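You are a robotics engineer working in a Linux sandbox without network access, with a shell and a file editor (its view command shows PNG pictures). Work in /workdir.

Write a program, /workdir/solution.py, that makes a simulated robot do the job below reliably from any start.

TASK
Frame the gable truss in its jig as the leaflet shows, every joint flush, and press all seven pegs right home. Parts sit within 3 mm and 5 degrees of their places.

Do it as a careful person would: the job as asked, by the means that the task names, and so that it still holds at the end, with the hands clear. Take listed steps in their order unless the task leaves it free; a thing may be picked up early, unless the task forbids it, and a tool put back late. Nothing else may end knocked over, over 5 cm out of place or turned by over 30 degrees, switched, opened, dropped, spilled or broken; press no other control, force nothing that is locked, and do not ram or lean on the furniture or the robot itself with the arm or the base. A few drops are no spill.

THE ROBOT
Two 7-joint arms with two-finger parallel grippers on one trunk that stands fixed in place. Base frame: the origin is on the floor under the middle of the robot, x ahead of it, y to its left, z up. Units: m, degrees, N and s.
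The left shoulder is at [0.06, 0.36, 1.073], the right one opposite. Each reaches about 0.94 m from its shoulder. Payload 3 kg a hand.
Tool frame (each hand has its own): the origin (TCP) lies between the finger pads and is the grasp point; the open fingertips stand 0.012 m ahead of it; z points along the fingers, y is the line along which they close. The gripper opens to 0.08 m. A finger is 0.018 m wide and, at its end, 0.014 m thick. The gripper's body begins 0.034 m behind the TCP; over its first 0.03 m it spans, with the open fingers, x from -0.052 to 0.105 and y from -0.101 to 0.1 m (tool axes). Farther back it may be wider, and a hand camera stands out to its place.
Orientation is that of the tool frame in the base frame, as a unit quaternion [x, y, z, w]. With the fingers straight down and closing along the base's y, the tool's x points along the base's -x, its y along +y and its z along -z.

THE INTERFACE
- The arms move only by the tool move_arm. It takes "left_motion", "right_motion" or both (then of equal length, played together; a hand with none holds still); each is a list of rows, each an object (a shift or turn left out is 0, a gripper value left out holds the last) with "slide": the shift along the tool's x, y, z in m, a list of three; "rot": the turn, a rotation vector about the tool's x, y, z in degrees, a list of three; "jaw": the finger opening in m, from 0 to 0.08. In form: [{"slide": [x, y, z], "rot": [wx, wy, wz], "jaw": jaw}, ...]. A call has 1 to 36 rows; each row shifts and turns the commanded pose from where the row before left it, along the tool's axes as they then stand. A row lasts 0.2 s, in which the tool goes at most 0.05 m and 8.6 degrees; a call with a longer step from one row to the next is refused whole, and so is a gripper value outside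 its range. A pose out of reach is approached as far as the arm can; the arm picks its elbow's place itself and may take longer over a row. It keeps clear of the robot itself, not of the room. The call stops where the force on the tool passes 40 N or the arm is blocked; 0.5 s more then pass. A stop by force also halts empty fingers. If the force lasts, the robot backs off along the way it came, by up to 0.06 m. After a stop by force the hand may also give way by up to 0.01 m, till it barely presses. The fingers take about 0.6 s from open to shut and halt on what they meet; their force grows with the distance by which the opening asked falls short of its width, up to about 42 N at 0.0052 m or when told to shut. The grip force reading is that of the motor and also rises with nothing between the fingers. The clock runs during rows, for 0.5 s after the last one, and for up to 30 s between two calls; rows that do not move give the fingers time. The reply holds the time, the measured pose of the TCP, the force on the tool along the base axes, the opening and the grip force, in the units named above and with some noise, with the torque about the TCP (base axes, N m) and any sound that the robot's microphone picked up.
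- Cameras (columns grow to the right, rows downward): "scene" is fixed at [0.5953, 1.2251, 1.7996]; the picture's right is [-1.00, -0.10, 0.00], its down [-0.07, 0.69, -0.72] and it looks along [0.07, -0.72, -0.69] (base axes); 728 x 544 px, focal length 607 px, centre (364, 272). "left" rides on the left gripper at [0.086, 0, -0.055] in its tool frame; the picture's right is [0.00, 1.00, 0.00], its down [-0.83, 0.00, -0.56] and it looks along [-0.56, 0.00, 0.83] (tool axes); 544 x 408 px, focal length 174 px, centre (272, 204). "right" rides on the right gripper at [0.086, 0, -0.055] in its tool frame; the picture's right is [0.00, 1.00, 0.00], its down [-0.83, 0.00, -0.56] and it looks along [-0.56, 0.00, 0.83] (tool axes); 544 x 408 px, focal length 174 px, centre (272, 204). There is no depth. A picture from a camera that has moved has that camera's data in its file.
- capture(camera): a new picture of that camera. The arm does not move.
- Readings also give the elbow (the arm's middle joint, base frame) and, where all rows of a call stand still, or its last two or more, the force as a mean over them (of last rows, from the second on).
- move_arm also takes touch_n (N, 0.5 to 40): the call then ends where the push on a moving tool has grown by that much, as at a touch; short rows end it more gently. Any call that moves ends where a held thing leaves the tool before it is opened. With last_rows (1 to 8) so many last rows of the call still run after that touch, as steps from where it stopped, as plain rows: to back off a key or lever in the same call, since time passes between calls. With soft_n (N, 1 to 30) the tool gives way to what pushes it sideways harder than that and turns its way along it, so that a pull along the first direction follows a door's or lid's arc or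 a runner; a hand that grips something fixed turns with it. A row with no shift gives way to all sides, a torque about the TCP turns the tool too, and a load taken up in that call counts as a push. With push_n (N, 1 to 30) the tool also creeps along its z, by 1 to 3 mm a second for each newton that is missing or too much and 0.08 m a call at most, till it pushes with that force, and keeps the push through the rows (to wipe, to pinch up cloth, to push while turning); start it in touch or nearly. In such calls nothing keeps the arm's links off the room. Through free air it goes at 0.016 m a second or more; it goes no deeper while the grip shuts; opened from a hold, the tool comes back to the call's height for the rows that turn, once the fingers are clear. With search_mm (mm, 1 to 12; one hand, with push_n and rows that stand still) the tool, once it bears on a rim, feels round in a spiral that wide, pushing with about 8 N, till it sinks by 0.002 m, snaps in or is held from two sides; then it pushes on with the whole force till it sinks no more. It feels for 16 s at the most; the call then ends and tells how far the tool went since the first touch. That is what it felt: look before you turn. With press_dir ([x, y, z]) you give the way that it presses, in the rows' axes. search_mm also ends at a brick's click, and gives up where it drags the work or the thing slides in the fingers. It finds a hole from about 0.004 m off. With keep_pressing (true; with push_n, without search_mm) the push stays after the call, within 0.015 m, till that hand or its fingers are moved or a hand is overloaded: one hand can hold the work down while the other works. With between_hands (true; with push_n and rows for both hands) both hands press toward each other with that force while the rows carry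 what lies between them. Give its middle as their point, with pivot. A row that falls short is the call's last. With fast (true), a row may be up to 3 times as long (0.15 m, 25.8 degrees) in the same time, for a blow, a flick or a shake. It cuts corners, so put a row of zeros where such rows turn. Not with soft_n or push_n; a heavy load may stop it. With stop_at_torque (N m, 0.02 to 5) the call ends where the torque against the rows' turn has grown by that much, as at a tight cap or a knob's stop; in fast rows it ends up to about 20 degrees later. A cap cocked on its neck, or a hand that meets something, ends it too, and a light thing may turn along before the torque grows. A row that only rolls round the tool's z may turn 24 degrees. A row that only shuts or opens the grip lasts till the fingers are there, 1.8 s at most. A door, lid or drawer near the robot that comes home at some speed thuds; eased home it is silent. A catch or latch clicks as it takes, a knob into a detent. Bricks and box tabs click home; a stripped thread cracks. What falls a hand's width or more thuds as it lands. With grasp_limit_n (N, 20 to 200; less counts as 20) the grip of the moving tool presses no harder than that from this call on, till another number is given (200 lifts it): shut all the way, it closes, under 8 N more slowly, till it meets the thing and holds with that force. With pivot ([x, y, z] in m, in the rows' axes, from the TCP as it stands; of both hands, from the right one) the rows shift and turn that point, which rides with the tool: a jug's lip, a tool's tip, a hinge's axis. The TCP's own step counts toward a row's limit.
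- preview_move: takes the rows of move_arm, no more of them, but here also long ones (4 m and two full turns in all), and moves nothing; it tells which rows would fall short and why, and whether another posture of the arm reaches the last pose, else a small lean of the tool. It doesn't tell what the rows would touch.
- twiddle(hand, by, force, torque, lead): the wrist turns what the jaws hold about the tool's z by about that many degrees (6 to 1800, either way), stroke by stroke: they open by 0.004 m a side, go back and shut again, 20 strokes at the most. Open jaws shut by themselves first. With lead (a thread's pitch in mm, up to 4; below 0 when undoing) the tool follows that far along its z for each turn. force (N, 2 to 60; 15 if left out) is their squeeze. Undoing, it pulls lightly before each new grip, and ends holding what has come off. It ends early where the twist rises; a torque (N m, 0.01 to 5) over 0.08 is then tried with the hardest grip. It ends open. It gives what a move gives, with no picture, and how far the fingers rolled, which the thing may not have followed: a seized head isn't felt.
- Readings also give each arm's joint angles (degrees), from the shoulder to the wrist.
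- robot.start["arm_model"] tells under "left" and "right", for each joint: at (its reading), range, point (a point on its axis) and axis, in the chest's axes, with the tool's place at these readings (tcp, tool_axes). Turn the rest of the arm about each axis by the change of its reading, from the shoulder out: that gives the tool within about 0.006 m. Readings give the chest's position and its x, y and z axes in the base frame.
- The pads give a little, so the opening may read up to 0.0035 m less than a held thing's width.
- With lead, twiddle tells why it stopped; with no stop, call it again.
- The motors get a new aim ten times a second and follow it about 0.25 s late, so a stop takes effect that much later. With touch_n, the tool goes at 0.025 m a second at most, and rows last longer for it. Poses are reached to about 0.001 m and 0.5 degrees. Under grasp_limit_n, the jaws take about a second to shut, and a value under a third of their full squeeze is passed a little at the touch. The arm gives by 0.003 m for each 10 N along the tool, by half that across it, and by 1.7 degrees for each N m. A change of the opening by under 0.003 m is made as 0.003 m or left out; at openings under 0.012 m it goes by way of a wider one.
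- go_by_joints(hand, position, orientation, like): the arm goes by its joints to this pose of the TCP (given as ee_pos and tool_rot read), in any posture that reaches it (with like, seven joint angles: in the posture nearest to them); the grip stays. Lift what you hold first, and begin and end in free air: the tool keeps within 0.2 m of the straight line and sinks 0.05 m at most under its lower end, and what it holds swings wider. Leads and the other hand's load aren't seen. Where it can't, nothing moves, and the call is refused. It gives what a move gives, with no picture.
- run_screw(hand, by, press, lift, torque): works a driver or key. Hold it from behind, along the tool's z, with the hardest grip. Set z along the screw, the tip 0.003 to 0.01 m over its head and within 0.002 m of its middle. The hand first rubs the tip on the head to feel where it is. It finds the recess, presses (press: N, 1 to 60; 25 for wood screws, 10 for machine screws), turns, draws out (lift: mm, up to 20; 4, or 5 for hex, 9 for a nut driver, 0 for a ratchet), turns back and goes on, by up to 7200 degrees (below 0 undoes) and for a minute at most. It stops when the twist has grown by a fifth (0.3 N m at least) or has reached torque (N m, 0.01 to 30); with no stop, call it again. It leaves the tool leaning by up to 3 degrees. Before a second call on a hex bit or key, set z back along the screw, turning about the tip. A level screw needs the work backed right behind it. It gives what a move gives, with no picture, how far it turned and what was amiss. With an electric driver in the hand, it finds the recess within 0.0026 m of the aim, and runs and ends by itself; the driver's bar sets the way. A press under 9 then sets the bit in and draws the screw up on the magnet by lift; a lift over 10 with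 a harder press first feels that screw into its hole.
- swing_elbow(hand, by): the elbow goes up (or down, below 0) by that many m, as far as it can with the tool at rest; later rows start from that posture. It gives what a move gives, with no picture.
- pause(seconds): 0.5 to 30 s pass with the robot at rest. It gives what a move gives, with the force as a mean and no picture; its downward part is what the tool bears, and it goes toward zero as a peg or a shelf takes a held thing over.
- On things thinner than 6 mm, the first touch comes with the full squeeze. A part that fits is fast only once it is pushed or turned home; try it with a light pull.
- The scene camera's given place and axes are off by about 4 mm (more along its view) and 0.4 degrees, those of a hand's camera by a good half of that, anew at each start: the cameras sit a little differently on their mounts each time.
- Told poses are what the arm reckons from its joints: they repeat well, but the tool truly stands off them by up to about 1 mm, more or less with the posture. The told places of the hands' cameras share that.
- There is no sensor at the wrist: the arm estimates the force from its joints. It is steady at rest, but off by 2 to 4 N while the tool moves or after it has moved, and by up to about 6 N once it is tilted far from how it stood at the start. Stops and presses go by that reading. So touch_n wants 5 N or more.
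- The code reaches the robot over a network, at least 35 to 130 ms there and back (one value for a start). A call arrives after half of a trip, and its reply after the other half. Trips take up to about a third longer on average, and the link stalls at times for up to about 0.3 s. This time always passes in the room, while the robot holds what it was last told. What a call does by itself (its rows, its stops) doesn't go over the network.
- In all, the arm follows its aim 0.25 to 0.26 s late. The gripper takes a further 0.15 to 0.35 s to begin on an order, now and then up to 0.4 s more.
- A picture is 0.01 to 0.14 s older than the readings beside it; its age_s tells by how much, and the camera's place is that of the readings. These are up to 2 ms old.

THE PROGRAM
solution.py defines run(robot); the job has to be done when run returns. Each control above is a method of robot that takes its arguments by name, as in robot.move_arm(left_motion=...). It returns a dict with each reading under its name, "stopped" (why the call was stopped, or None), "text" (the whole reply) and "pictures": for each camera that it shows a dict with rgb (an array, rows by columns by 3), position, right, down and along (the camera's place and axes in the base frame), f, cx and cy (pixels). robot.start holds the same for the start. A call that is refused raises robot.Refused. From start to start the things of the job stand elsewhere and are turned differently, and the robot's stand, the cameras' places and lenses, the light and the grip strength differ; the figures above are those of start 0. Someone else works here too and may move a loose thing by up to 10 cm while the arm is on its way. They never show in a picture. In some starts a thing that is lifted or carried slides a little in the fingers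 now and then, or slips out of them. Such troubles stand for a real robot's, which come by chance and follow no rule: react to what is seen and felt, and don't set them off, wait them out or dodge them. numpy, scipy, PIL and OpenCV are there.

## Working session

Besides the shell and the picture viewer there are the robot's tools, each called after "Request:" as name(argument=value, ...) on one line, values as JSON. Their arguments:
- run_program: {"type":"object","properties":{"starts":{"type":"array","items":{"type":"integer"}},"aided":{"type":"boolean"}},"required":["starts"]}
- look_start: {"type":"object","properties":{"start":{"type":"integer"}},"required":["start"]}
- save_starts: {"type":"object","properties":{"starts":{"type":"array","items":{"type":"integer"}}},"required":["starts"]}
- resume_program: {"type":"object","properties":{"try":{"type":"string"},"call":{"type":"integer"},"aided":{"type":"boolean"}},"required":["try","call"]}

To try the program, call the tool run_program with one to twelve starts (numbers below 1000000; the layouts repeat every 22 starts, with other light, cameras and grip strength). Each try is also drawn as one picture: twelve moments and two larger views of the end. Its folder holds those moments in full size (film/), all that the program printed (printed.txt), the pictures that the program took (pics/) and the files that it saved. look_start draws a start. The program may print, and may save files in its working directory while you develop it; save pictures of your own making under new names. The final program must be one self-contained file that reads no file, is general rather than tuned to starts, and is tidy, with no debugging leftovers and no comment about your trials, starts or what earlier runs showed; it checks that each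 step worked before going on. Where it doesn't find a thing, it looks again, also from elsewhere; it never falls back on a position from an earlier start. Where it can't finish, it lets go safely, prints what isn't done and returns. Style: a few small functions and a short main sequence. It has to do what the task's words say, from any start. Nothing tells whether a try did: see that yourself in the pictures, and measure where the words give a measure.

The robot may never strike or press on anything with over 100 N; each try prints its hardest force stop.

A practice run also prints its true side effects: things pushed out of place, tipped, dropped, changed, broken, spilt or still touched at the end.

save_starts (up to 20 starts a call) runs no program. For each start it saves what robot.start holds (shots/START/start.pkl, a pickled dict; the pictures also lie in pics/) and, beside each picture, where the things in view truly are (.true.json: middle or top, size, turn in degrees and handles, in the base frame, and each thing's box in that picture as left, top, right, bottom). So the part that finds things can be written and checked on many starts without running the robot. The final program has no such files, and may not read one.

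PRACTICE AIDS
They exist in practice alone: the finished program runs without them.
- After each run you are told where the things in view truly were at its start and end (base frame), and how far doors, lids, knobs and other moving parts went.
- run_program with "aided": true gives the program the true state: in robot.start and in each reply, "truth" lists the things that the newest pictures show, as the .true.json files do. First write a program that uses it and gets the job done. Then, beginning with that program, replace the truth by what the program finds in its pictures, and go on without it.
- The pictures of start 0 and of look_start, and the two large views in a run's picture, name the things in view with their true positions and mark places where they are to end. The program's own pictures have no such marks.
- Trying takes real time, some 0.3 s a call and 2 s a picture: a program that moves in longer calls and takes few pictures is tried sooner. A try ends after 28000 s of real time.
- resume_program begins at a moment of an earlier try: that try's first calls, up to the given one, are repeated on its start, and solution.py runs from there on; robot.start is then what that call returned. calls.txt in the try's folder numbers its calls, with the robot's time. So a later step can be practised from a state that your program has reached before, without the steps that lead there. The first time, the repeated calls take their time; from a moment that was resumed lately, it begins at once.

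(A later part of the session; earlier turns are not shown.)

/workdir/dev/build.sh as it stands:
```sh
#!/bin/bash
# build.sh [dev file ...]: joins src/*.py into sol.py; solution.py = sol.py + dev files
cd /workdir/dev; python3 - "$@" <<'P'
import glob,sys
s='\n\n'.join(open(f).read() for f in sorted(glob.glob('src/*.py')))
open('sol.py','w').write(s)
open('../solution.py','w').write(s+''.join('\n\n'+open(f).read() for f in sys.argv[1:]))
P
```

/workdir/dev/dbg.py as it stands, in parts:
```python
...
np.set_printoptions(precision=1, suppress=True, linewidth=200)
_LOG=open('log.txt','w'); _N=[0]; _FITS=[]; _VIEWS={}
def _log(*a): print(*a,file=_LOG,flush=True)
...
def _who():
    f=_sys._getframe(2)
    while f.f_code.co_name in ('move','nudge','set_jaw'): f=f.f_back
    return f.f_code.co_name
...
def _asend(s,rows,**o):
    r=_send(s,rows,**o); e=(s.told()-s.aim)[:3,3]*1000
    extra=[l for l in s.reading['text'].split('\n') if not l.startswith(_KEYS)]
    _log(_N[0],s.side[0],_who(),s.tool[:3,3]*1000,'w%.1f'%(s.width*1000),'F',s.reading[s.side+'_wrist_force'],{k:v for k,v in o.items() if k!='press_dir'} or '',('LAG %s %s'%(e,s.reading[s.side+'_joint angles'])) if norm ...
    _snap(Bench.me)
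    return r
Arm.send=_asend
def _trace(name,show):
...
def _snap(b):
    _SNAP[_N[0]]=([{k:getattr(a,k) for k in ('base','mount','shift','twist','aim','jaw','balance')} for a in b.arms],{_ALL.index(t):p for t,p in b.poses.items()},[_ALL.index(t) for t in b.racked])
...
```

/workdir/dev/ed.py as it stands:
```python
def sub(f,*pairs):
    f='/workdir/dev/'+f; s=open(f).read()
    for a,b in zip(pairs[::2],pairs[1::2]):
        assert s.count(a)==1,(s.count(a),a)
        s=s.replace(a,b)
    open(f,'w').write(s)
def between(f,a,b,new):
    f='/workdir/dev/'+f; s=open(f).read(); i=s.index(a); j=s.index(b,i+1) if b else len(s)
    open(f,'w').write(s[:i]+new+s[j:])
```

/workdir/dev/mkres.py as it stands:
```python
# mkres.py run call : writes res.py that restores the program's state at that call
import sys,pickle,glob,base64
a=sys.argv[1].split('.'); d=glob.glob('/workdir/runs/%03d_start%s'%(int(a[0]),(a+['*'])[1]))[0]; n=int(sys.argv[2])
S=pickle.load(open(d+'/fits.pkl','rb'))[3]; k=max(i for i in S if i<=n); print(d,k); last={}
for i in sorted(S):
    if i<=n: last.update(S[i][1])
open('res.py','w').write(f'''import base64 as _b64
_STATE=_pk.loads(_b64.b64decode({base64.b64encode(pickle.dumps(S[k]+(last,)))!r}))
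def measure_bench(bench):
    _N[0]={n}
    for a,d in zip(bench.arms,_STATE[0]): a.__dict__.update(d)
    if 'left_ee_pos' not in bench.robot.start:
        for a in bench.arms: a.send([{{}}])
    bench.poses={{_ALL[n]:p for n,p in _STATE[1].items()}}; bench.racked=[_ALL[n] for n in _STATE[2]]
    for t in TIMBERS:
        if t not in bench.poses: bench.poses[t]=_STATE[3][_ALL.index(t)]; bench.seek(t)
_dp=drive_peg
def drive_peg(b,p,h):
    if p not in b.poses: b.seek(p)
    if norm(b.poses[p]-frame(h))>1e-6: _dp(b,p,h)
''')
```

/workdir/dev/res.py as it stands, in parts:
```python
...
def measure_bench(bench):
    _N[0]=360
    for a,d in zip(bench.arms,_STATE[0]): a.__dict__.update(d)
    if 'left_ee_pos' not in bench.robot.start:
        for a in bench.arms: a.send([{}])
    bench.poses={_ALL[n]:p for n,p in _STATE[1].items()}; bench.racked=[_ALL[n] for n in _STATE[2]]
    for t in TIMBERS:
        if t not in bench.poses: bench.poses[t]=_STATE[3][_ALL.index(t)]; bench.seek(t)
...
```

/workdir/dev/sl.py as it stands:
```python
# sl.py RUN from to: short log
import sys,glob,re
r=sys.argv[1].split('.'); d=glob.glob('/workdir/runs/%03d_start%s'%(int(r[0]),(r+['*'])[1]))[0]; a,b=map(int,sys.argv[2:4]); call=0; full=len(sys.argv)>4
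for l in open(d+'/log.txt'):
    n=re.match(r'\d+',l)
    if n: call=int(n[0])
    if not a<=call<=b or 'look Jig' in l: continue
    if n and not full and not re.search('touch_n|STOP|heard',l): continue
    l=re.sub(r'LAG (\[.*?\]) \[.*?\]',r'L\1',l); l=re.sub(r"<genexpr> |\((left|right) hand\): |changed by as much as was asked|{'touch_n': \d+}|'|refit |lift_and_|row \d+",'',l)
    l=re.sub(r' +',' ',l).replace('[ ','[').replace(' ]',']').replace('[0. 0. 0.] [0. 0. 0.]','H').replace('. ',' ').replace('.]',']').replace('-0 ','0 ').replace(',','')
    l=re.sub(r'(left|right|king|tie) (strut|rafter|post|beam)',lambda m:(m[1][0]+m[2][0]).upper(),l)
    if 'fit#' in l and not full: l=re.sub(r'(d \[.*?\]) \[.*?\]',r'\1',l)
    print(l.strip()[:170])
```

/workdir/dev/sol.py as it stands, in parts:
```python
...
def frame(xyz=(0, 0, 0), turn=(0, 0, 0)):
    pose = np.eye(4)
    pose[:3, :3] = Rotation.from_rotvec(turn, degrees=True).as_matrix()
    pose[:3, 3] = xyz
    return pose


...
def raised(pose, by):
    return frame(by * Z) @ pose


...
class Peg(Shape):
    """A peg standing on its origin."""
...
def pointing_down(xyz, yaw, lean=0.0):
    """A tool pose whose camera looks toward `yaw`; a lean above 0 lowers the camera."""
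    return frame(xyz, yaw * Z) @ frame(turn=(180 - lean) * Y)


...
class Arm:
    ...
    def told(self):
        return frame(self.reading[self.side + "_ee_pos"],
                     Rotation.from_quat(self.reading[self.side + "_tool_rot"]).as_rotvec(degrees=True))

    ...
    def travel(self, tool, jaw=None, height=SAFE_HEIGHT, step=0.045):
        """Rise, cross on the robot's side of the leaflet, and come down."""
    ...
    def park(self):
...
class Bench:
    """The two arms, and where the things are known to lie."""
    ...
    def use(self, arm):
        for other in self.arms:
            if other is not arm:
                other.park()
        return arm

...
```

```bash
cd /workdir/dev; python3 - <<'P'
from ed import *
sub('dbg.py',"    _snap(Bench.me)\n    return r\nArm.send","    print(_N[0],s.side[0],_who(),np.int32(s.told()[:3,3]*1000),np.int32(s.reading[s.side+'_joint angles']),file=_JL,flush=True)\n    _snap(Bench.me)\n    return r\nArm.send","_LOG=open('log.txt','w');","_LOG=open('log.txt','w'); _JL=open('joints.txt','w');")
P
grep -n "_JL" dbg.py | cut -c1-80; python3 sl.py 22.15 255 360 f | grep -E "^[0-9]+ r|plan" | cut -c1-90 | grep -E "travel|plan"
```

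```text
3:_LOG=open('log.txt','w'); _JL=open('joints.txt','w'); _N=[0]; _FITS=[]; _VIEWS
38:    print(_N[0],s.side[0],_who(),np.int32(s.told()[:3,3]*1000),np.int32(s.rea
256 r travel [-165 -789.3 239.1] w79.6 F [1.4 1.1 0.3]
>> plan_carry (peg left [0 0 0] lean 0 y+1 [184.1 14.5 25] [0 0 0] True)
>> plan_carry (peg right [0 0 0] lean 24 y+1 [0 0 25] [0 0 45] True)
283 r travel [-30.9 -538.6 95.3] w79.6 F [0.2 1.5 1.1]
284 r travel [-30.9 -539.5 76] w27.5 F [-0.6 2.0 0.7]
290 r travel [-31.1 -535.6 113.2] w11.2 F [0.0 -0.1 0.9]
291 r travel [0.2 -0.5 124] w11.2 F [0.6 1.4 -0.8]
>> plan_carry (peg left [0 0 0] lean 0 y+1 [0 0 25] [0 0 -15] True)
299 r travel [-164.8 -789.7 240.6] w79.6 F [-0.5 1.6 1.2]
>> plan_carry (peg right [0 0 0] lean 0 y+1 [0 -260 25] [0 0 30] True)
311 r travel [5.2 -585 93.7] w79.6 F [-1.0 0.8 2.0]
312 r travel [5.7 -584.8 76.3] w28.4 F [-1.3 0.5 0.8]
318 r travel [4.8 -586.6 114.3] w11.2 F [-0.8 0.2 0.5]
319 r travel [0.1 -260.4 124.3] w11.2 F [-0.2 0.3 0.7]
>> plan_carry (peg left [0 0 0] lean 0 y+1 [184.1 -14.5 25] [0 0 -15] True)
327 r travel [-164.2 -789.3 238.9] w79.9 F [-0.3 0.5 1.1]
>> plan_carry (peg left [0 0 0] lean 0 y+1 [184.1 -14.5 25] [0 0 -15] True)
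>> plan_carry (peg right [0 0 0] lean 30 y+1 [118.1 -102.5 25] [0 0 15] True)
353 r travel [10.4 -543.3 94.3] w79.9 F [1.1 0.5 0.1]
354 r travel [11.2 -543.2 76.1] w27.7 F [0.3 1.7 1.3]
360 r travel [12 -544.8 113.2] w11.2 F [0.2 1.4 0.8]
```

```bash
cd /workdir/dev; python3 mkres.py 22.15 281; cat > ex6.py <<'P'
def _run(robot):
    b=Bench(robot); measure_bench(b); a=b.use(b.arms[1])
    def show(t): print(t,np.int32(a.reading['right_joint angles']),np.int32(np.array(a.reading['right_elbow'])*1000))
    show('start')
    def cycle(n,swing):
      for k in range(n):
        grip=Peg.centre@pointing_down((0,0,0),0,30)
        tool=raised(frame((.012,-.545,0.04),86*Z)@grip,.05)
        a.travel(tool); show('rack')
        if swing: a.reading=robot.swing_elbow(hand='right',by=0.3); a.aim=a.told(); show(' swung'); print([l for l in a.reading['text'].split('\n') if not l.startswith(_KEYS)])
        a.travel(raised(frame((0,0,0.04),45*Z)@grip,.05)); show('hole')
        a.park(); show('park')
    cycle(2,0)
    t=a.told(); t0=a.reading['time']
    a.reading=robot.go_by_joints(hand='right',position=t[:3,3].tolist(),orientation=Rotation.from_matrix(t[:3,:3]).as_quat().tolist(),like=[-23,-9,0,141,0,47,0]); a.aim=a.told(); show('joints'); print(a.reading['time']-t0,[l for l in a.reading['text'].split('\n') if not l.startswith(_KEYS)])
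    cycle(2,1)
P
./build.sh dbg.py res.py ex6.py
```

```text
/workdir/runs/022_start15 281
```

Request:
resume_program(try="022_start15", call=281)

```text
start 15: the program ran to its end; ended at 661 s after 16 calls; force stops 0; side effects: none; picture: runs/024_start15/film.png
truly, at the start (base frame, m): tie beam middle [0.511, 0.262, 0.759], turned -90.0 degrees; king post middle [0.708, 0.828, 0.759], turned -141.0 degrees; left strut middle [0.495, 0.819, 0.759], turned 110.0 degrees; right strut middle [0.503, -0.333, 0.759], turned -90.0 degrees; left rafter middle [0.78, 0.659, 0.759], turned -2.0 degrees; right rafter middle [0.797, -0.214, 0.759], turned 2.0 degrees; oak peg middle [0.572, -0.283, 0.775], turned -97.0 degrees; oak peg middle [0.614, -0.289, 0.775], turned -97.0 degrees; oak peg middle [0.657, -0.294, 0.775], turned -97.0 degrees; oak peg middle [0.699, -0.3, 0.775], turned -97.0 degrees; oak peg middle [0.566, -0.325, 0.775], turned -97.0 degrees; oak peg middle [0.609, -0.331, 0.775], turned -97.0 degrees; oak peg middle [0.651, -0.336, 0.775], turned -97.0 degrees; peg block middle [0.633, -0.312, 0.754], turned -97.0 degrees
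truly, at the end (base frame, m): tie beam middle [0.644, 0.25, 0.771], turned -90.0 degrees; king post middle [0.731, 0.25, 0.771], turned 0.0 degrees; left strut middle [0.729, 0.308, 0.771], turned -127.0 degrees; right strut middle [0.729, 0.191, 0.771], turned -53.0 degrees; left rafter middle [0.717, 0.413, 0.771], turned -53.0 degrees; right rafter middle [0.717, 0.086, 0.771], turned -127.0 degrees; oak peg middle [0.762, 0.353, 0.78], turned -21.0 degrees; oak peg middle [0.614, -0.289, 0.775], turned -97.0 degrees; oak peg middle [0.657, -0.294, 0.775], turned -97.0 degrees; oak peg middle [0.699, -0.3, 0.775], turned -97.0 degrees; oak peg middle [0.644, 0.51, 0.78], turned -124.0 degrees; oak peg middle [0.828, 0.265, 0.78], turned -35.0 degrees; oak peg middle [0.651, -0.336, 0.775], turned -97.0 degrees; peg block middle [0.633, -0.312, 0.754], turned -97.0 degrees
start [ 21 -13 -44 141 -12  48   9] [  69 -419 1394]
rack [  26   26  -28  114   54   55 -123] [ 263 -304 1323]
hole [ 69  61 -33  68  46  31 -21] [ 213  -87 1165]
park [  95   18 -119  140   20   51  -15] [ 125 -290 1385]
rack [ 124  -42 -120  118   -9   38  -83] [ 255 -521 1278]
hole [ 163  -96  -89   90 -108   62   22] [ 383 -367 1036]
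park [ 67 -75 -75 135 -69  89  47] [  19 -668 1173]
joints [-22  -9   0 141   0  48   0] [  87 -373 1398]
3.2999999999999545 []
rack [ -13   23   14  116   35   43 -113] [ 260 -386 1330]
 swung [ -13   23   14  116   35   43 -113] [ 260 -386 1330]
['right hand out of reach, approached as far as the arm can: row 1']
hole [ 56  55 -14  70  19  25  -8] [ 245 -115 1184]
park [ 41 -20 -64 141 -23  51  17] [  51 -467 1380]
rack [ 114  -57 -109  116  -34   43  -67] [ 248 -583 1219]
 swung [ 150  -26 -148  117   26   40 -106] [ 258 -422 1324]
['right hand out of reach, approached as far as the arm can: row 1']
hole [ 163  -93  -92   89 -104   60   23] [ 385 -369 1050]
park [ 66 -75 -74 136 -69  89  48] [  14 -667 1174]
real s 68
```

```bash
cd /workdir/dev; cat sh.py; cat t27.py; python3 sh.py 22.15 f 391 393 395 397; python3 sl.py 22.21 394 410
```

```text
import sys
from rp import *
r=Run(sys.argv[1]); crop=sys.argv[2]=='c'; ids=[int(a) for a in sys.argv[3:]] or sorted(r.files)
ims=[]
for i in ids:
    im=cv2.imread(r.files[i])
    if crop: im=cv2.resize(im[130:345,172:372],None,fx=2,fy=2,interpolation=cv2.INTER_CUBIC)
    else: im=cv2.resize(im,(544,408))
    cv2.putText(im,str(i),(3,14),0,.5,(255,255,255),2); cv2.putText(im,str(i),(3,14),0,.5,(0,0,0),1); ims.append(im)
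cv2.imwrite('/tmp/o.png',grid(ims,4 if crop else 3))
# t27.py RUN:thing:ids ... offline seek
from rp import *
import sys,sol,time
bf=sol.best_fit
def best_fit(*a):
    o=bf(*a); print('%d'%(o[1]*100),end=' '); return o
sol.best_fit=best_fit
ALL=TIMBERS+PEGS+[RACK]; ims=[]
for a in sys.argv[1:]:
    n,t,ids=a.split(':'); r=Run(n); t=ALL[int(t)]; ids=[int(i) for i in ids.split(',')]; vs=[r.view(i) for i in ids]
    S=r.snap[max(k for k in r.snap if k<ids[-1])][1]; oth=[(ALL[i],p) for i,p in S.items() if ALL[i] is not t]
    c=[s[1][ALL.index(t)] for k,s in r.snap.items() if k<ids[-1] and ALL.index(t) in s[1]][-1]@t.centre
    for u in [t]+[t.twin]*bool(t.twin):
        t0=time.time(); p,s=search(u,vs,oth,c[:2,3]+np.array([[-.22],[.24]]),True)
        print('|',n,u.name,'%.2f'%s,p is not None and ((p@u.centre)[:3,3]*1000,u in TIMBERS and round(u.roll(p)*90),round(np.degrees(np.arcsin((p@u.centre)[2,0])))),'%.0fs'%(time.time()-t0))
        if u is t and p is not None: ims+=[overlay(v,[(t,p)],oth,1,crop=False) for v in vs[::3]]
cv2.imwrite('/tmp/o.png',grid(ims,2 if len(ims)<5 else 4))
394 r lower [100.1 -179.2 111.5] w10.9 F [-1.0 -0.7 -1.0] out of reach
fit#196 peg [397] 0.33 d [-0.7 4.5 2.9] at [96.8 -176.1 66] [1.59 -1.94 47.13]
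>> search (peg [400 402 404 406] 0.72 [92.5 -193.6 2.3] [-28.28 130.74 13.07])
>> plan_carry None
```

View /tmp/o.png

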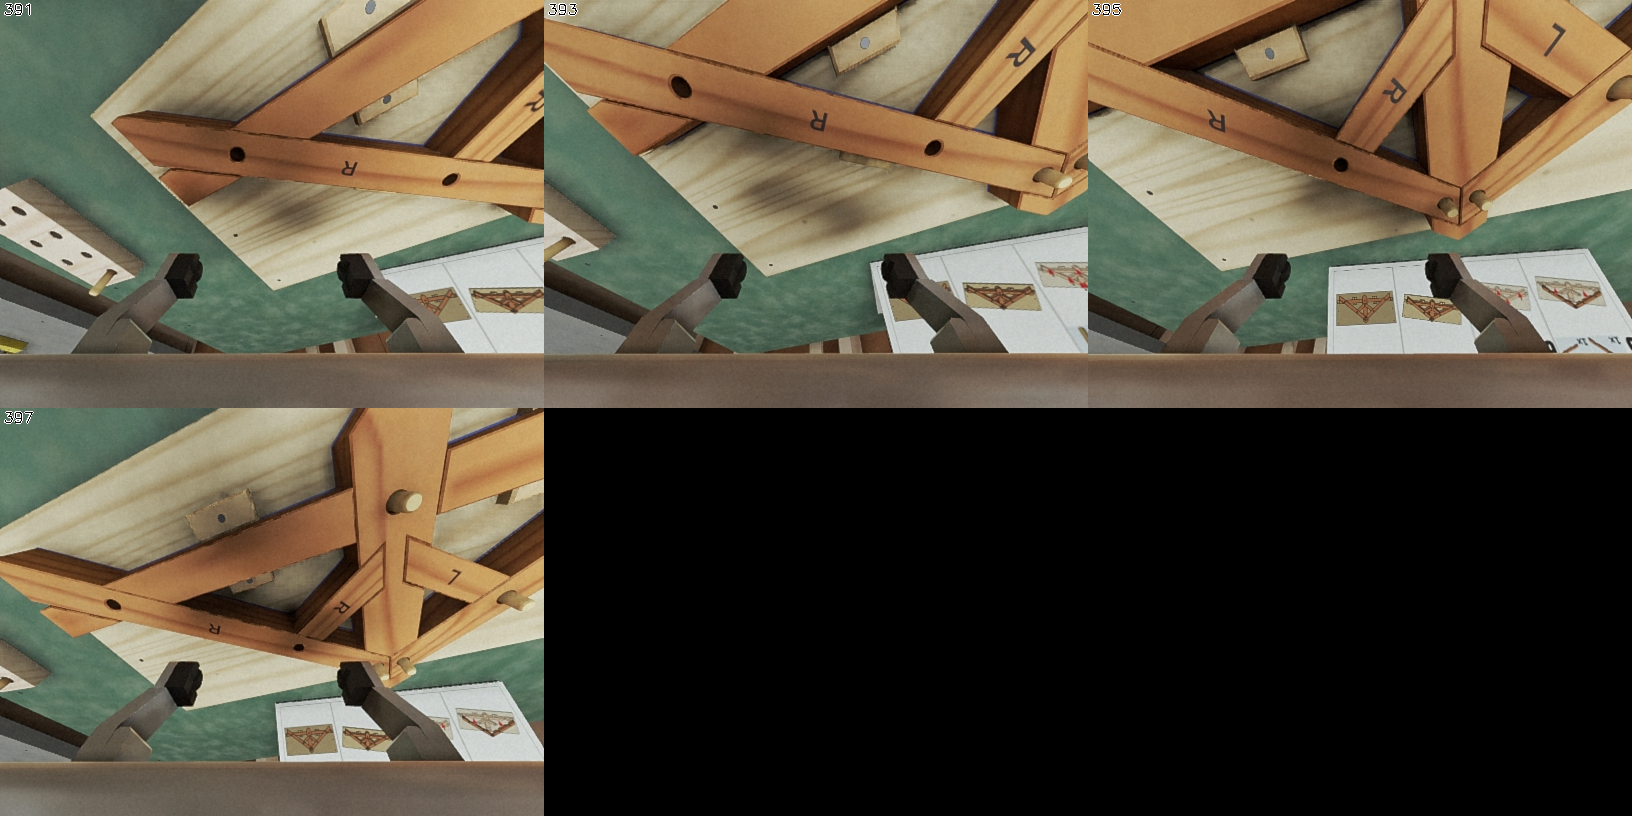

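```bash
cd /workdir/dev; python3 sl.py 22.20 178 275 | cut -c1-130
```

```text
179 l grasp [86.4 441.3 16.7] w54.0 F [0.0 -0.6 2.1]
fit#91 LR [186] 1.00 d [0.1 -0.2 0] at [-0.2 0.1 49.7] [0.04 -0.12 -0.22]
fit#92 LR [186] 1.00 d [0.1 -0.3 0.3] at [-0.3 0 49.9] [-0.09 -0.25 -0.27]
188 l lower [63.1 177.4 28.4] w38.1 F [0.3 -1.5 1.9] STOP
fit#94 LR [191] 0.99 d [0.3 0.2 0.2] at [0.5 1.1 -0.3] [0.1 0.05 -0.09]
fit#95 LR [191] 0.99 d [0 0 -0] at [0.5 1.1 -0] [0 0 -0.09]
>> plan_carry (RR right [15 0 6] lean 6 y-1 [16 -88 -12] [0 0 -143.13] True)
fit#97 RR [196] 1.00 d [0.3 0.3 -0.5] at [130.3 -290.9 -13.2] [0.23 -0.32 127.01]
fit#98 RR [196] 0.99 d [0.6 0 -0] at [129.8 -290.9 -12] [0.01 0 127.01]
198 r grasp [187.3 -454.9 22.4] w54.0 F [0.0 -0.4 0.4]
fit#100 RR [206] 0.88 d [0.3 0.2 -0] at [-211.8 164 37.8] [-0.24 0.5 -143.37]
fit#101 RR [206] 1.00 d [-0.4 0.1 -1.1] at [-211.8 164.7 36.7] [-0.09 -0.4 -143.33]
208 r lower [-139.9 -14.3 23.2] w37.8 F [-0.4 0.5 0.5] STOP
fit#103 RR [211] 0.98 d [-0.3 0.3 -0.3] at [-211.5 164.5 -12.5] [0.08 0.1 -143.21]
fit#104 RR [211] 0.98 d [0.3 0 -0] at [-211.5 164.3 -12] [0 0 -143.23]
>> plan_carry (RR left [0 0 -0] lean 0 y+1 [0 0 0] [0 0 -0] True)
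fit#106 RR [215] 0.88 d [0.7 -0.1 -0.8] at [-211.7 163.6 -12.8] [0.22 -0.09 -143.15]
fit#107 RR [215] 0.98 d [-0.6 -0.1 -0] at [-211.7 164.1 -12] [0 0.01 -143.18]
217 l grasp [-140.2 0.7 16.6] w54.0 F [-0.8 0.6 0.9]
fit#109 RR [224] 0.94 d [0.5 0.2 -0] at [0.2 1 50.2] [1.05 -0.55 -0.37]
fit#110 RR [224] 0.94 d [1.1 0 -0.6] at [0.7 1.3 49.6] [0.6 -0.23 -0.56]
226 l lower [72.4 -165.8 43.7] w38.1 F [-0.7 -1.9 0.0] STOP
fit#112 RR [228] 0.94 d [0.4 0.2 -0] at [0 0.5 48.8] [4.9 -3.6 0.02]
fit#113 RR [228] 0.94 d [1 -0.1 -0.8] at [0.5 0.7 47.9] [3.97 -2.91 -0.37]
fit#115 RR [230] 0.94 d [0.1 0.2 -0] at [-0.5 1.1 51.6] [1.38 -0.81 -0.29]
fit#116 RR [230] 0.94 d [0.6 0 -0.6] at [-0.1 1.4 51] [0.98 -0.51 -0.42]
232 l lower [72 -164.5 45.4] w38.1 F [-0.3 -1.0 -1.5] STOP
fit#118 RR [234] 0.94 d [0.5 0.1 -0] at [0.6 0.9 50.7] [3.75 -2.32 -0.47]
fit#119 RR [234] 0.94 d [0.9 0 -0.5] at [0.9 1.1 50.2] [3.34 -2.02 -0.61]
fit#121 RR [236] 0.94 d [0.4 0.1 -0] at [0.4 1.6 50.3] [0.41 0.2 -0.23]
fit#122 RR [236] 0.94 d [0.7 0 -0.5] at [0.7 1.8 49.9] [0.16 0.37 -0.3]
238 l lower [71.7 -164.7 44.5] w38.1 F [-1.3 -1.6 1.4] STOP
fit#124 RR [240] 0.94 d [0.5 0.1 0] at [0.5 1.6 47] [3.91 -2.5 0.03]
fit#125 RR [240] 0.94 d [0.7 -0.1 -0.5] at [0.7 1.7 46.5] [3.29 -2.03 -0.19]
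fit#127 RR [242] 0.94 d [0.1 0.1 -0] at [0 -0.1 52] [0.96 -0.62 -0.5]
fit#128 RR [242] 0.94 d [0.3 0 -0.2] at [0.1 0.1 51.8] [0.85 -0.54 -0.52]
244 l lower [71.3 -165.5 44.8] w38.1 F [-0.5 -1.6 0.1] STOP
fit#130 RR [246] 0.94 d [0.2 0.1 -0] at [-1.1 -1 50] [2.84 -1.7 -0.54]
fit#131 RR [246] 0.94 d [0.6 0 -0.2] at [-0.8 -0.7 49.9] [2.77 -1.6 -0.57]
fit#133 RR [248] 0.94 d [0.4 0.1 0] at [0.7 -0.5 49.8] [0.5 0.06 -0.09]
fit#134 RR [248] 0.94 d [0.4 0 -0.1] at [0.7 -0.5 49.7] [0.44 0.1 -0.11]
250 l lower [73 -165.5 47.6] w38.1 F [-1.6 -0.9 1.6] STOP
fit#136 RR [252] 0.94 d [0.2 0.1 -0] at [0.4 -0.7 49.5] [0.63 -0.03 -0.59]
fit#137 RR [252] 0.94 d [0.4 0 -0.2] at [0.6 -0.5 49.3] [0.52 0.06 -0.62]
254 l lower [70.7 -164.7 45.1] w38.1 F [-2.5 -2.1 -0.5] STOP
fit#139 RR [257] 0.99 d [0.4 0 -1.5] at [-0.7 0.2 14.7] [2.81 -1.87 -0.14]
fit#143 TB [259 261 263] 0.90 d [0.4 0.3 -0.6] at [-0.1 0.2 -0.6] [0.02 -0.34 -0.14]
fit#144 TB [259 261 263] 0.87 d [-0.1 0 -0] at [0 0.1 -0] [0 0 -0.13]
fit#145 KP [259 261 263] 1.00 d [-0.6 0.1 -0.8] at [0.1 0.3 -0.8] [0.19 -0.11 -0.1]
fit#146 KP [259 261 263] 0.79 d [0.1 0.1 -0] at [0.2 0.5 -0] [0 -0.01 -0.31]
fit#147 LS [259 261 263] 0.99 d [1.5 0.2 -0.6] at [0.4 1 -0.6] [0.01 0.08 -0.09]
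fit#148 LS [259 261 263] 0.99 d [-0.2 0 -0] at [0.3 0.9 -0] [0 0 -0.17]
fit#149 RS [259 261 263] 0.99 d [1.4 -2.8 -0.2] at [-1 -2.4 -0.2] [0.06 -0.17 -2.12]
fit#150 RS [259 261 263] 0.99 d [-0.1 0 -0] at [-1 -2.3 -0] [0 0 -2.09]
fit#151 LR [259 261 263] 1.00 d [0.8 -0.5 -0.8] at [0.6 0.2 -0.8] [0.13 0.08 0.22]
fit#152 LR [259 261 263] 1.00 d [0.2 -0.6 -0] at [0.2 -0.3 -0] [0 0 0.05]
fit#153 RR [259 261 263] 0.98 d [-0.3 -0.3 -0.1] at [-0.7 -0.2 14.6] [3.17 -2.46 -0.16]
>> plan_carry (RS left [0 0 0] lean 0 y+1 [0 0 0] [0 0 0] False)
fit#155 RS [266] 1.00 d [0.1 -0.4 -0.1] at [-1.3 -2.6 -0.1] [-0.07 0.03 -2.17]
fit#156 RS [266] 1.00 d [-0.1 0 -0] at [-1.3 -2.6 -0] [0 0 -2.16]
268 l grasp [88.7 -67 27.5] w48.0 F [-2.2 -0.2 1.6]
fit#158 RS [273] 0.94 d [0.8 0.1 -2.2] at [0.4 -1.5 -1.9] [0.07 0.69 -0.54]
fit#159 RS [273] 0.98 d [-0.7 0.1 -0] at [0 -0.8 -0] [0 0 -0.63]
>> plan_carry (RR left [0 0 -0] lean 0 y+1 [0 0 0] [0 0 -0] True)
fit#161 RR [276] 0.98 d [0.1 0.1 -0] at [-0.7 0 14.5] [2.98 -2.46 -0.12]
```

```bash
cd /workdir/dev; python3 sl.py 22.20 155 176 | cut -c1-120; echo; python3 sl.py 22.20 276 335 | grep -vE "^fit#1(6[3-9]|[78].) RR" | cut -c1-130;  echo; python3 sl.py 22.16 60 235 | grep -E "plan|LS|KP" | grep -v "0 -0\] at \[.* 49\.\| 50\.[0-9]\] "| cut -c1-110
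```

```text
fit#76 LS [157] 0.99 d [0.7 0.2 -0.9] at [0 0.1 -0.9] [-0.17 -0.02 -0.03]
fit#77 LS [157] 0.96 d [-0.6 0 -0] at [-0.3 -0.3 -0] [0 0 -0.02]
>> plan_carry (RS left [0 0 0] lean 0 y+1 [0 0 0] [0 0 0] True)
fit#79 RS [160] 0.99 d [0.5 -0.5 0.6] at [-204.1 -427.9 -12.1] [-0.08 -0.06 -33.73]
fit#80 RS [160] 0.99 d [-0.1 0 -0] at [-204.1 -427.9 -12] [0 0 -33.73]
162 l grasp [-113.9 -493.1 15.2] w48.0 F [-1.1 0.0 2.0]
fit#82 RS [169] 0.94 d [0.3 0.1 0] at [0.8 -0.6 50] [0 -0.16 -0.35]
fit#83 RS [169] 0.94 d [0.2 0.1 0.1] at [0.7 -0.5 50] [-0.02 -0.18 -0.36]
171 l lower [90.5 -64.6 26.9] w32.1 F [-1.1 -0.6 1.6] STOP
fit#85 RS [174] 1.00 d [0.6 -0.1 -0.3] at [0.5 0.1 -0.6] [0 -0.05 -0.36]
fit#86 RS [174] 0.99 d [-0.4 0 -0] at [0.4 0.4 -0] [0 0 -0.41]
>> plan_carry (LR left [-15 0 -0] lean 0 y+1 H True)
fit#88 LR [177] 1.00 d [-0.6 -0.8 0.9] at [29.5 275.7 -12.1] [0.94 -0.46 47.67]
fit#89 LR [177] 1.00 d [0 -0.3 -0] at [29.5 275.6 -12] [0 0 47.67]

278 l grasp [71.7 -163.5 42.2] w54.6 F [1.2 -0.3 2.1]
286 l lower [73.1 -163.4 38.1] w38.1 F [-1.4 -0.8 1.8] STOP
292 l lower [72 -163.7 37.7] w38.1 F [-0.7 0.0 0.7] STOP
298 l lower [72.6 -161.8 37.5] w38.1 F [0.5 -1.2 1.0] STOP
304 l lower [72.1 -164.1 45.8] w38.1 F [0.2 -1.3 -0.9] STOP
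310 l lower [74 -162.9 45.5] w38.1 F [-0.2 -1.9 0.9] STOP
fit#190 RR [312] 0.94 d [-0.1 0 -0] at [1.1 -1.2 49.5] [0.47 0.24 -0.53]
fit#191 RR [312] 0.94 d [-0.1 0 -0.2] at [1.2 -1.2 49.4] [0.37 0.3 -0.55]
314 l lower [72 -163.1 40.4] w38.1 F [1.2 -0.4 -0.5] STOP
fit#193 RR [317] 1.00 d [1.4 0.6 -12.4] at [-0.1 1.8 0.1] [-0.16 0.17 0.12]
fit#194 RR [317] 1.00 d [-0.1 0 -0] at [-0.1 1.6 -0] [0 0 0.12]
fit#198 TB [319 321 323] 0.89 d [0.2 0.5 -0.6] at [-0.5 0.3 -0.6] [-0.01 -0.16 -0.13]
fit#199 TB [319 321 323] 0.88 d [-0.1 0 -0] at [-0.6 0.1 -0] [0 0 -0.14]
fit#200 KP [319 321 323] 0.99 d [-0.7 0.6 -0.5] at [-0.5 1 -0.5] [0.03 -0.13 0.48]
fit#201 KP [319 321 323] 0.81 d [0 0.2 -0] at [-0.5 1.2 -0] [0 -0.01 0.35]
fit#202 LS [319 321 323] 0.99 d [-0.4 1.1 -0] at [-0.8 1.2 -0] [-0.04 -0.1 0.46]
fit#203 LS [319 321 323] 0.99 d [0 0 -0] at [-0.8 1.1 -0] [0 0 0.54]
fit#204 RS [319 321 323] 0.97 d [-2 1 -0.5] at [-0.4 1.4 -0.5] [0.07 0.09 0.72]
fit#205 RS [319 321 323] 0.97 d [-0.1 0 -0] at [-0.4 1.5 -0] [0 0 0.74]
fit#206 LR [319 321 323] 1.00 d [-2.3 1.4 -0.9] at [-0.1 2.4 -0.9] [0.43 -0.37 0.17]
fit#207 LR [319 321 323] 1.00 d [0.4 -0.8 -0] at [-0.4 1.7 -0] [0 0 0.03]
fit#208 RR [319 321 323] 1.00 d [-0.1 -0.3 -0.6] at [0 1.4 -0.6] [-0.13 -0.09 -0.03]
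fit#209 RR [319 321 323] 1.00 d [0.2 0.4 -0] at [-0.1 1.8 -0] [0 0 0.04]
>> frame_truss [1.4 0 2.1 0 2 0 2 0 1.8 0 1.9 0]
>> plan_carry (peg right [0 0 0] lean 0 y+1 [0 -260 25] [0 0 30] True)
fit#211 peg [327] 0.95 d [0.6 -0.6 -0.1] at [46.9 -570.8 -5] [-0.06 0.15 2.79]
329 r grasp [46.6 -570.8 44.9] w27.6 F [-0.5 -1.3 0.4]
fit#213 peg [335] 1.00 d [0.3 -0.1 0] at [0.5 -260 75.2] [0.38 -0.9 29.88]
fit#214 peg [335] 1.00 d [0.1 -0.1 0.1] at [0.4 -260.1 75.3] [0.4 -0.95 29.88]
fit#215 measure hole [335] 1.00 d [0.1 1.2 -0] at [-0.5 -258.9 -0] [0 0 30]

fit#29 KP [65] 0.96 d [1.3 -0.1 0.9] at [-36.8 524.7 -12.4] [-0.12 -0.37 -28.97]
fit#30 KP [65] 0.97 d [0 0 -0] at [-36.7 524.7 -12] [0 0 -28.97]
>> plan_carry (KP left [0 0 0] lean 0 y+1 H True)
fit#32 KP [68] 0.99 d [0 -0.3 -0.4] at [-36.8 524.4 -12.4] [-0.19 -0.04 -28.93]
fit#33 KP [68] 0.99 d [0.1 0 -0] at [-36.8 524.3 -12] [0 0 -28.96]
fit#35 KP [77] 0.83 d [0 -0.7 -0] at [1 0.1 49.5] [0.25 -0.73 -0.36]
fit#36 KP [77] 0.98 d [0.3 -0.3 -0.9] at [1.3 0.5 48.6] [-0.13 0.01 -0.07]
fit#38 KP [82] 0.98 d [0.1 -0.3 0.2] at [1.3 -0.9 -0.6] [-0.2 -0.24 -0.01]
fit#39 KP [82] 0.98 d [0 0 -0] at [1.3 -0.9 -0] [0 0 -0.01]
>> plan_carry (KP left [0 0 0] lean 0 y+1 H False)
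fit#41 KP [85] 0.94 d [-0.2 0 -0.6] at [1.2 -0.9 -0.6] [-0.09 -0.34 0.01]
fit#42 KP [85] 0.95 d [0.1 0 -0] at [1.3 -0.9 -0] [0 0 0]
fit#44 KP [92] 0.98 d [-0.1 0 -0.7] at [-0.5 0.2 -0.7] [-0.02 -0.21 0.02]
fit#45 KP [92] 0.97 d [0 0 -0] at [-0.4 0.2 -0] [0 0 0.01]
>> plan_carry (LS left [0 0 0] lean 0 y+1 [0 0 0] [0 0 -0] True)
fit#47 LS [95] 0.99 d [-0.7 0.8 -0.7] at [-206.4 459.7 -12.4] [-0.14 0.26 -99.79]
fit#48 LS [95] 0.99 d [-0.1 0 -0] at [-206.5 459.8 -12] [0 0 -99.8]
fit#51 LS [104] 1.00 d [1.3 -0.4 -1] at [1.6 0.5 49.8] [-0.62 0.25 0.11]
fit#53 LS [109] 0.99 d [1.1 -0.7 -0.9] at [1.2 0.2 -1.5] [-0.32 -0.16 0.57]
fit#54 LS [109] 0.95 d [-0.9 0.1 -0] at [0.6 -0.5 -0] [0 0 0.7]
>> plan_carry (LS left [0 0 0] lean 0 y+1 [0 0 0] [0 0 -0] False)
fit#56 LS [112] 1.00 d [0.6 0.2 -0.8] at [0.8 0.1 -0.8] [-0.21 0.26 0.1]
fit#57 LS [112] 0.99 d [-0.5 0 -0] at [0.5 -0.4 -0] [0 0 0.2]
fit#59 LS [119] 1.00 d [-0.5 0.2 -0.9] at [0.1 -0.8 -0.9] [-0.35 0.01 0.33]
fit#60 LS [119] 0.97 d [-0.5 0 -0] at [-0.2 -1.2 -0] [0 0 0.45]
>> plan_carry (RS right [0 0 6] lean 0 y-1 [-173 -194 -12] [0 0 -36.87] True)
>> plan_carry (LS left [0 0 0] lean 0 y+1 [0 0 0] [0 0 -0] False)
fit#71 LS [141] 1.00 d [0.8 0.2 -0.8] at [0.1 -0.4 -0.8] [-0.15 0.29 0.09]
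fit#72 LS [141] 0.98 d [-0.5 0 -0] at [-0.2 -0.9 -0] [0 0 0.2]
fit#74 LS [148] 0.96 d [0.8 0.3 -1.2] at [-0.2 0.1 -1.2] [-0.5 -0.13 0.8]
fit#75 LS [148] 0.93 d [-0.7 0.1 -0] at [-0.6 -0.4 -0] [0 0 0.95]
>> plan_carry (RS left [0 0 0] lean 0 y+1 [0 0 0] [0 0 0] True)
>> plan_carry (LS left [0 0 0] lean 0 y+1 [0 0 0] [0 0 -0] False)
fit#86 LS [168] 1.00 d [0.3 0.2 -0.5] at [-0.7 -0.1 -0.5] [-0.21 0.27 0.32]
fit#87 LS [168] 0.98 d [-0.3 0 -0] at [-0.8 -0.3 -0] [0 0 0.35]
fit#89 LS [175] 0.99 d [1.1 -0.4 -1.6] at [0.4 -0.1 -1.6] [-0.48 -0.26 0.7]
fit#90 LS [175] 0.93 d [-0.9 0.1 -0] at [-0.2 -0.8 -0] [0 0 0.92]
>> plan_carry (LR left [0 0 -0] lean 0 y+1 H True)
>> plan_carry (LS left [0 0 0] lean 0 y+1 [0 0 0] [0 0 -0] False)
fit#99 LS [200] 1.00 d [0.5 0.3 -0.7] at [-0.1 -0.3 -0.7] [-0.14 0.25 0.24]
fit#100 LS [200] 0.99 d [-0.5 0 -0] at [-0.4 -0.7 -0] [0 0 0.34]
fit#102 LS [207] 1.00 d [1.4 -0.5 -2.1] at [1.8 0.4 -2] [-0.36 -0.34 0.61]
fit#103 LS [207] 0.96 d [-1.2 0.1 -0] at [1.1 -0.5 -0] [0 0 0.78]
>> plan_carry (LR left [0 0 -0] lean 0 y+1 H True)
>> plan_carry (RR right [0 0 -0] lean 0 y+1 [0 0 0] [0 0 -0] True)
```

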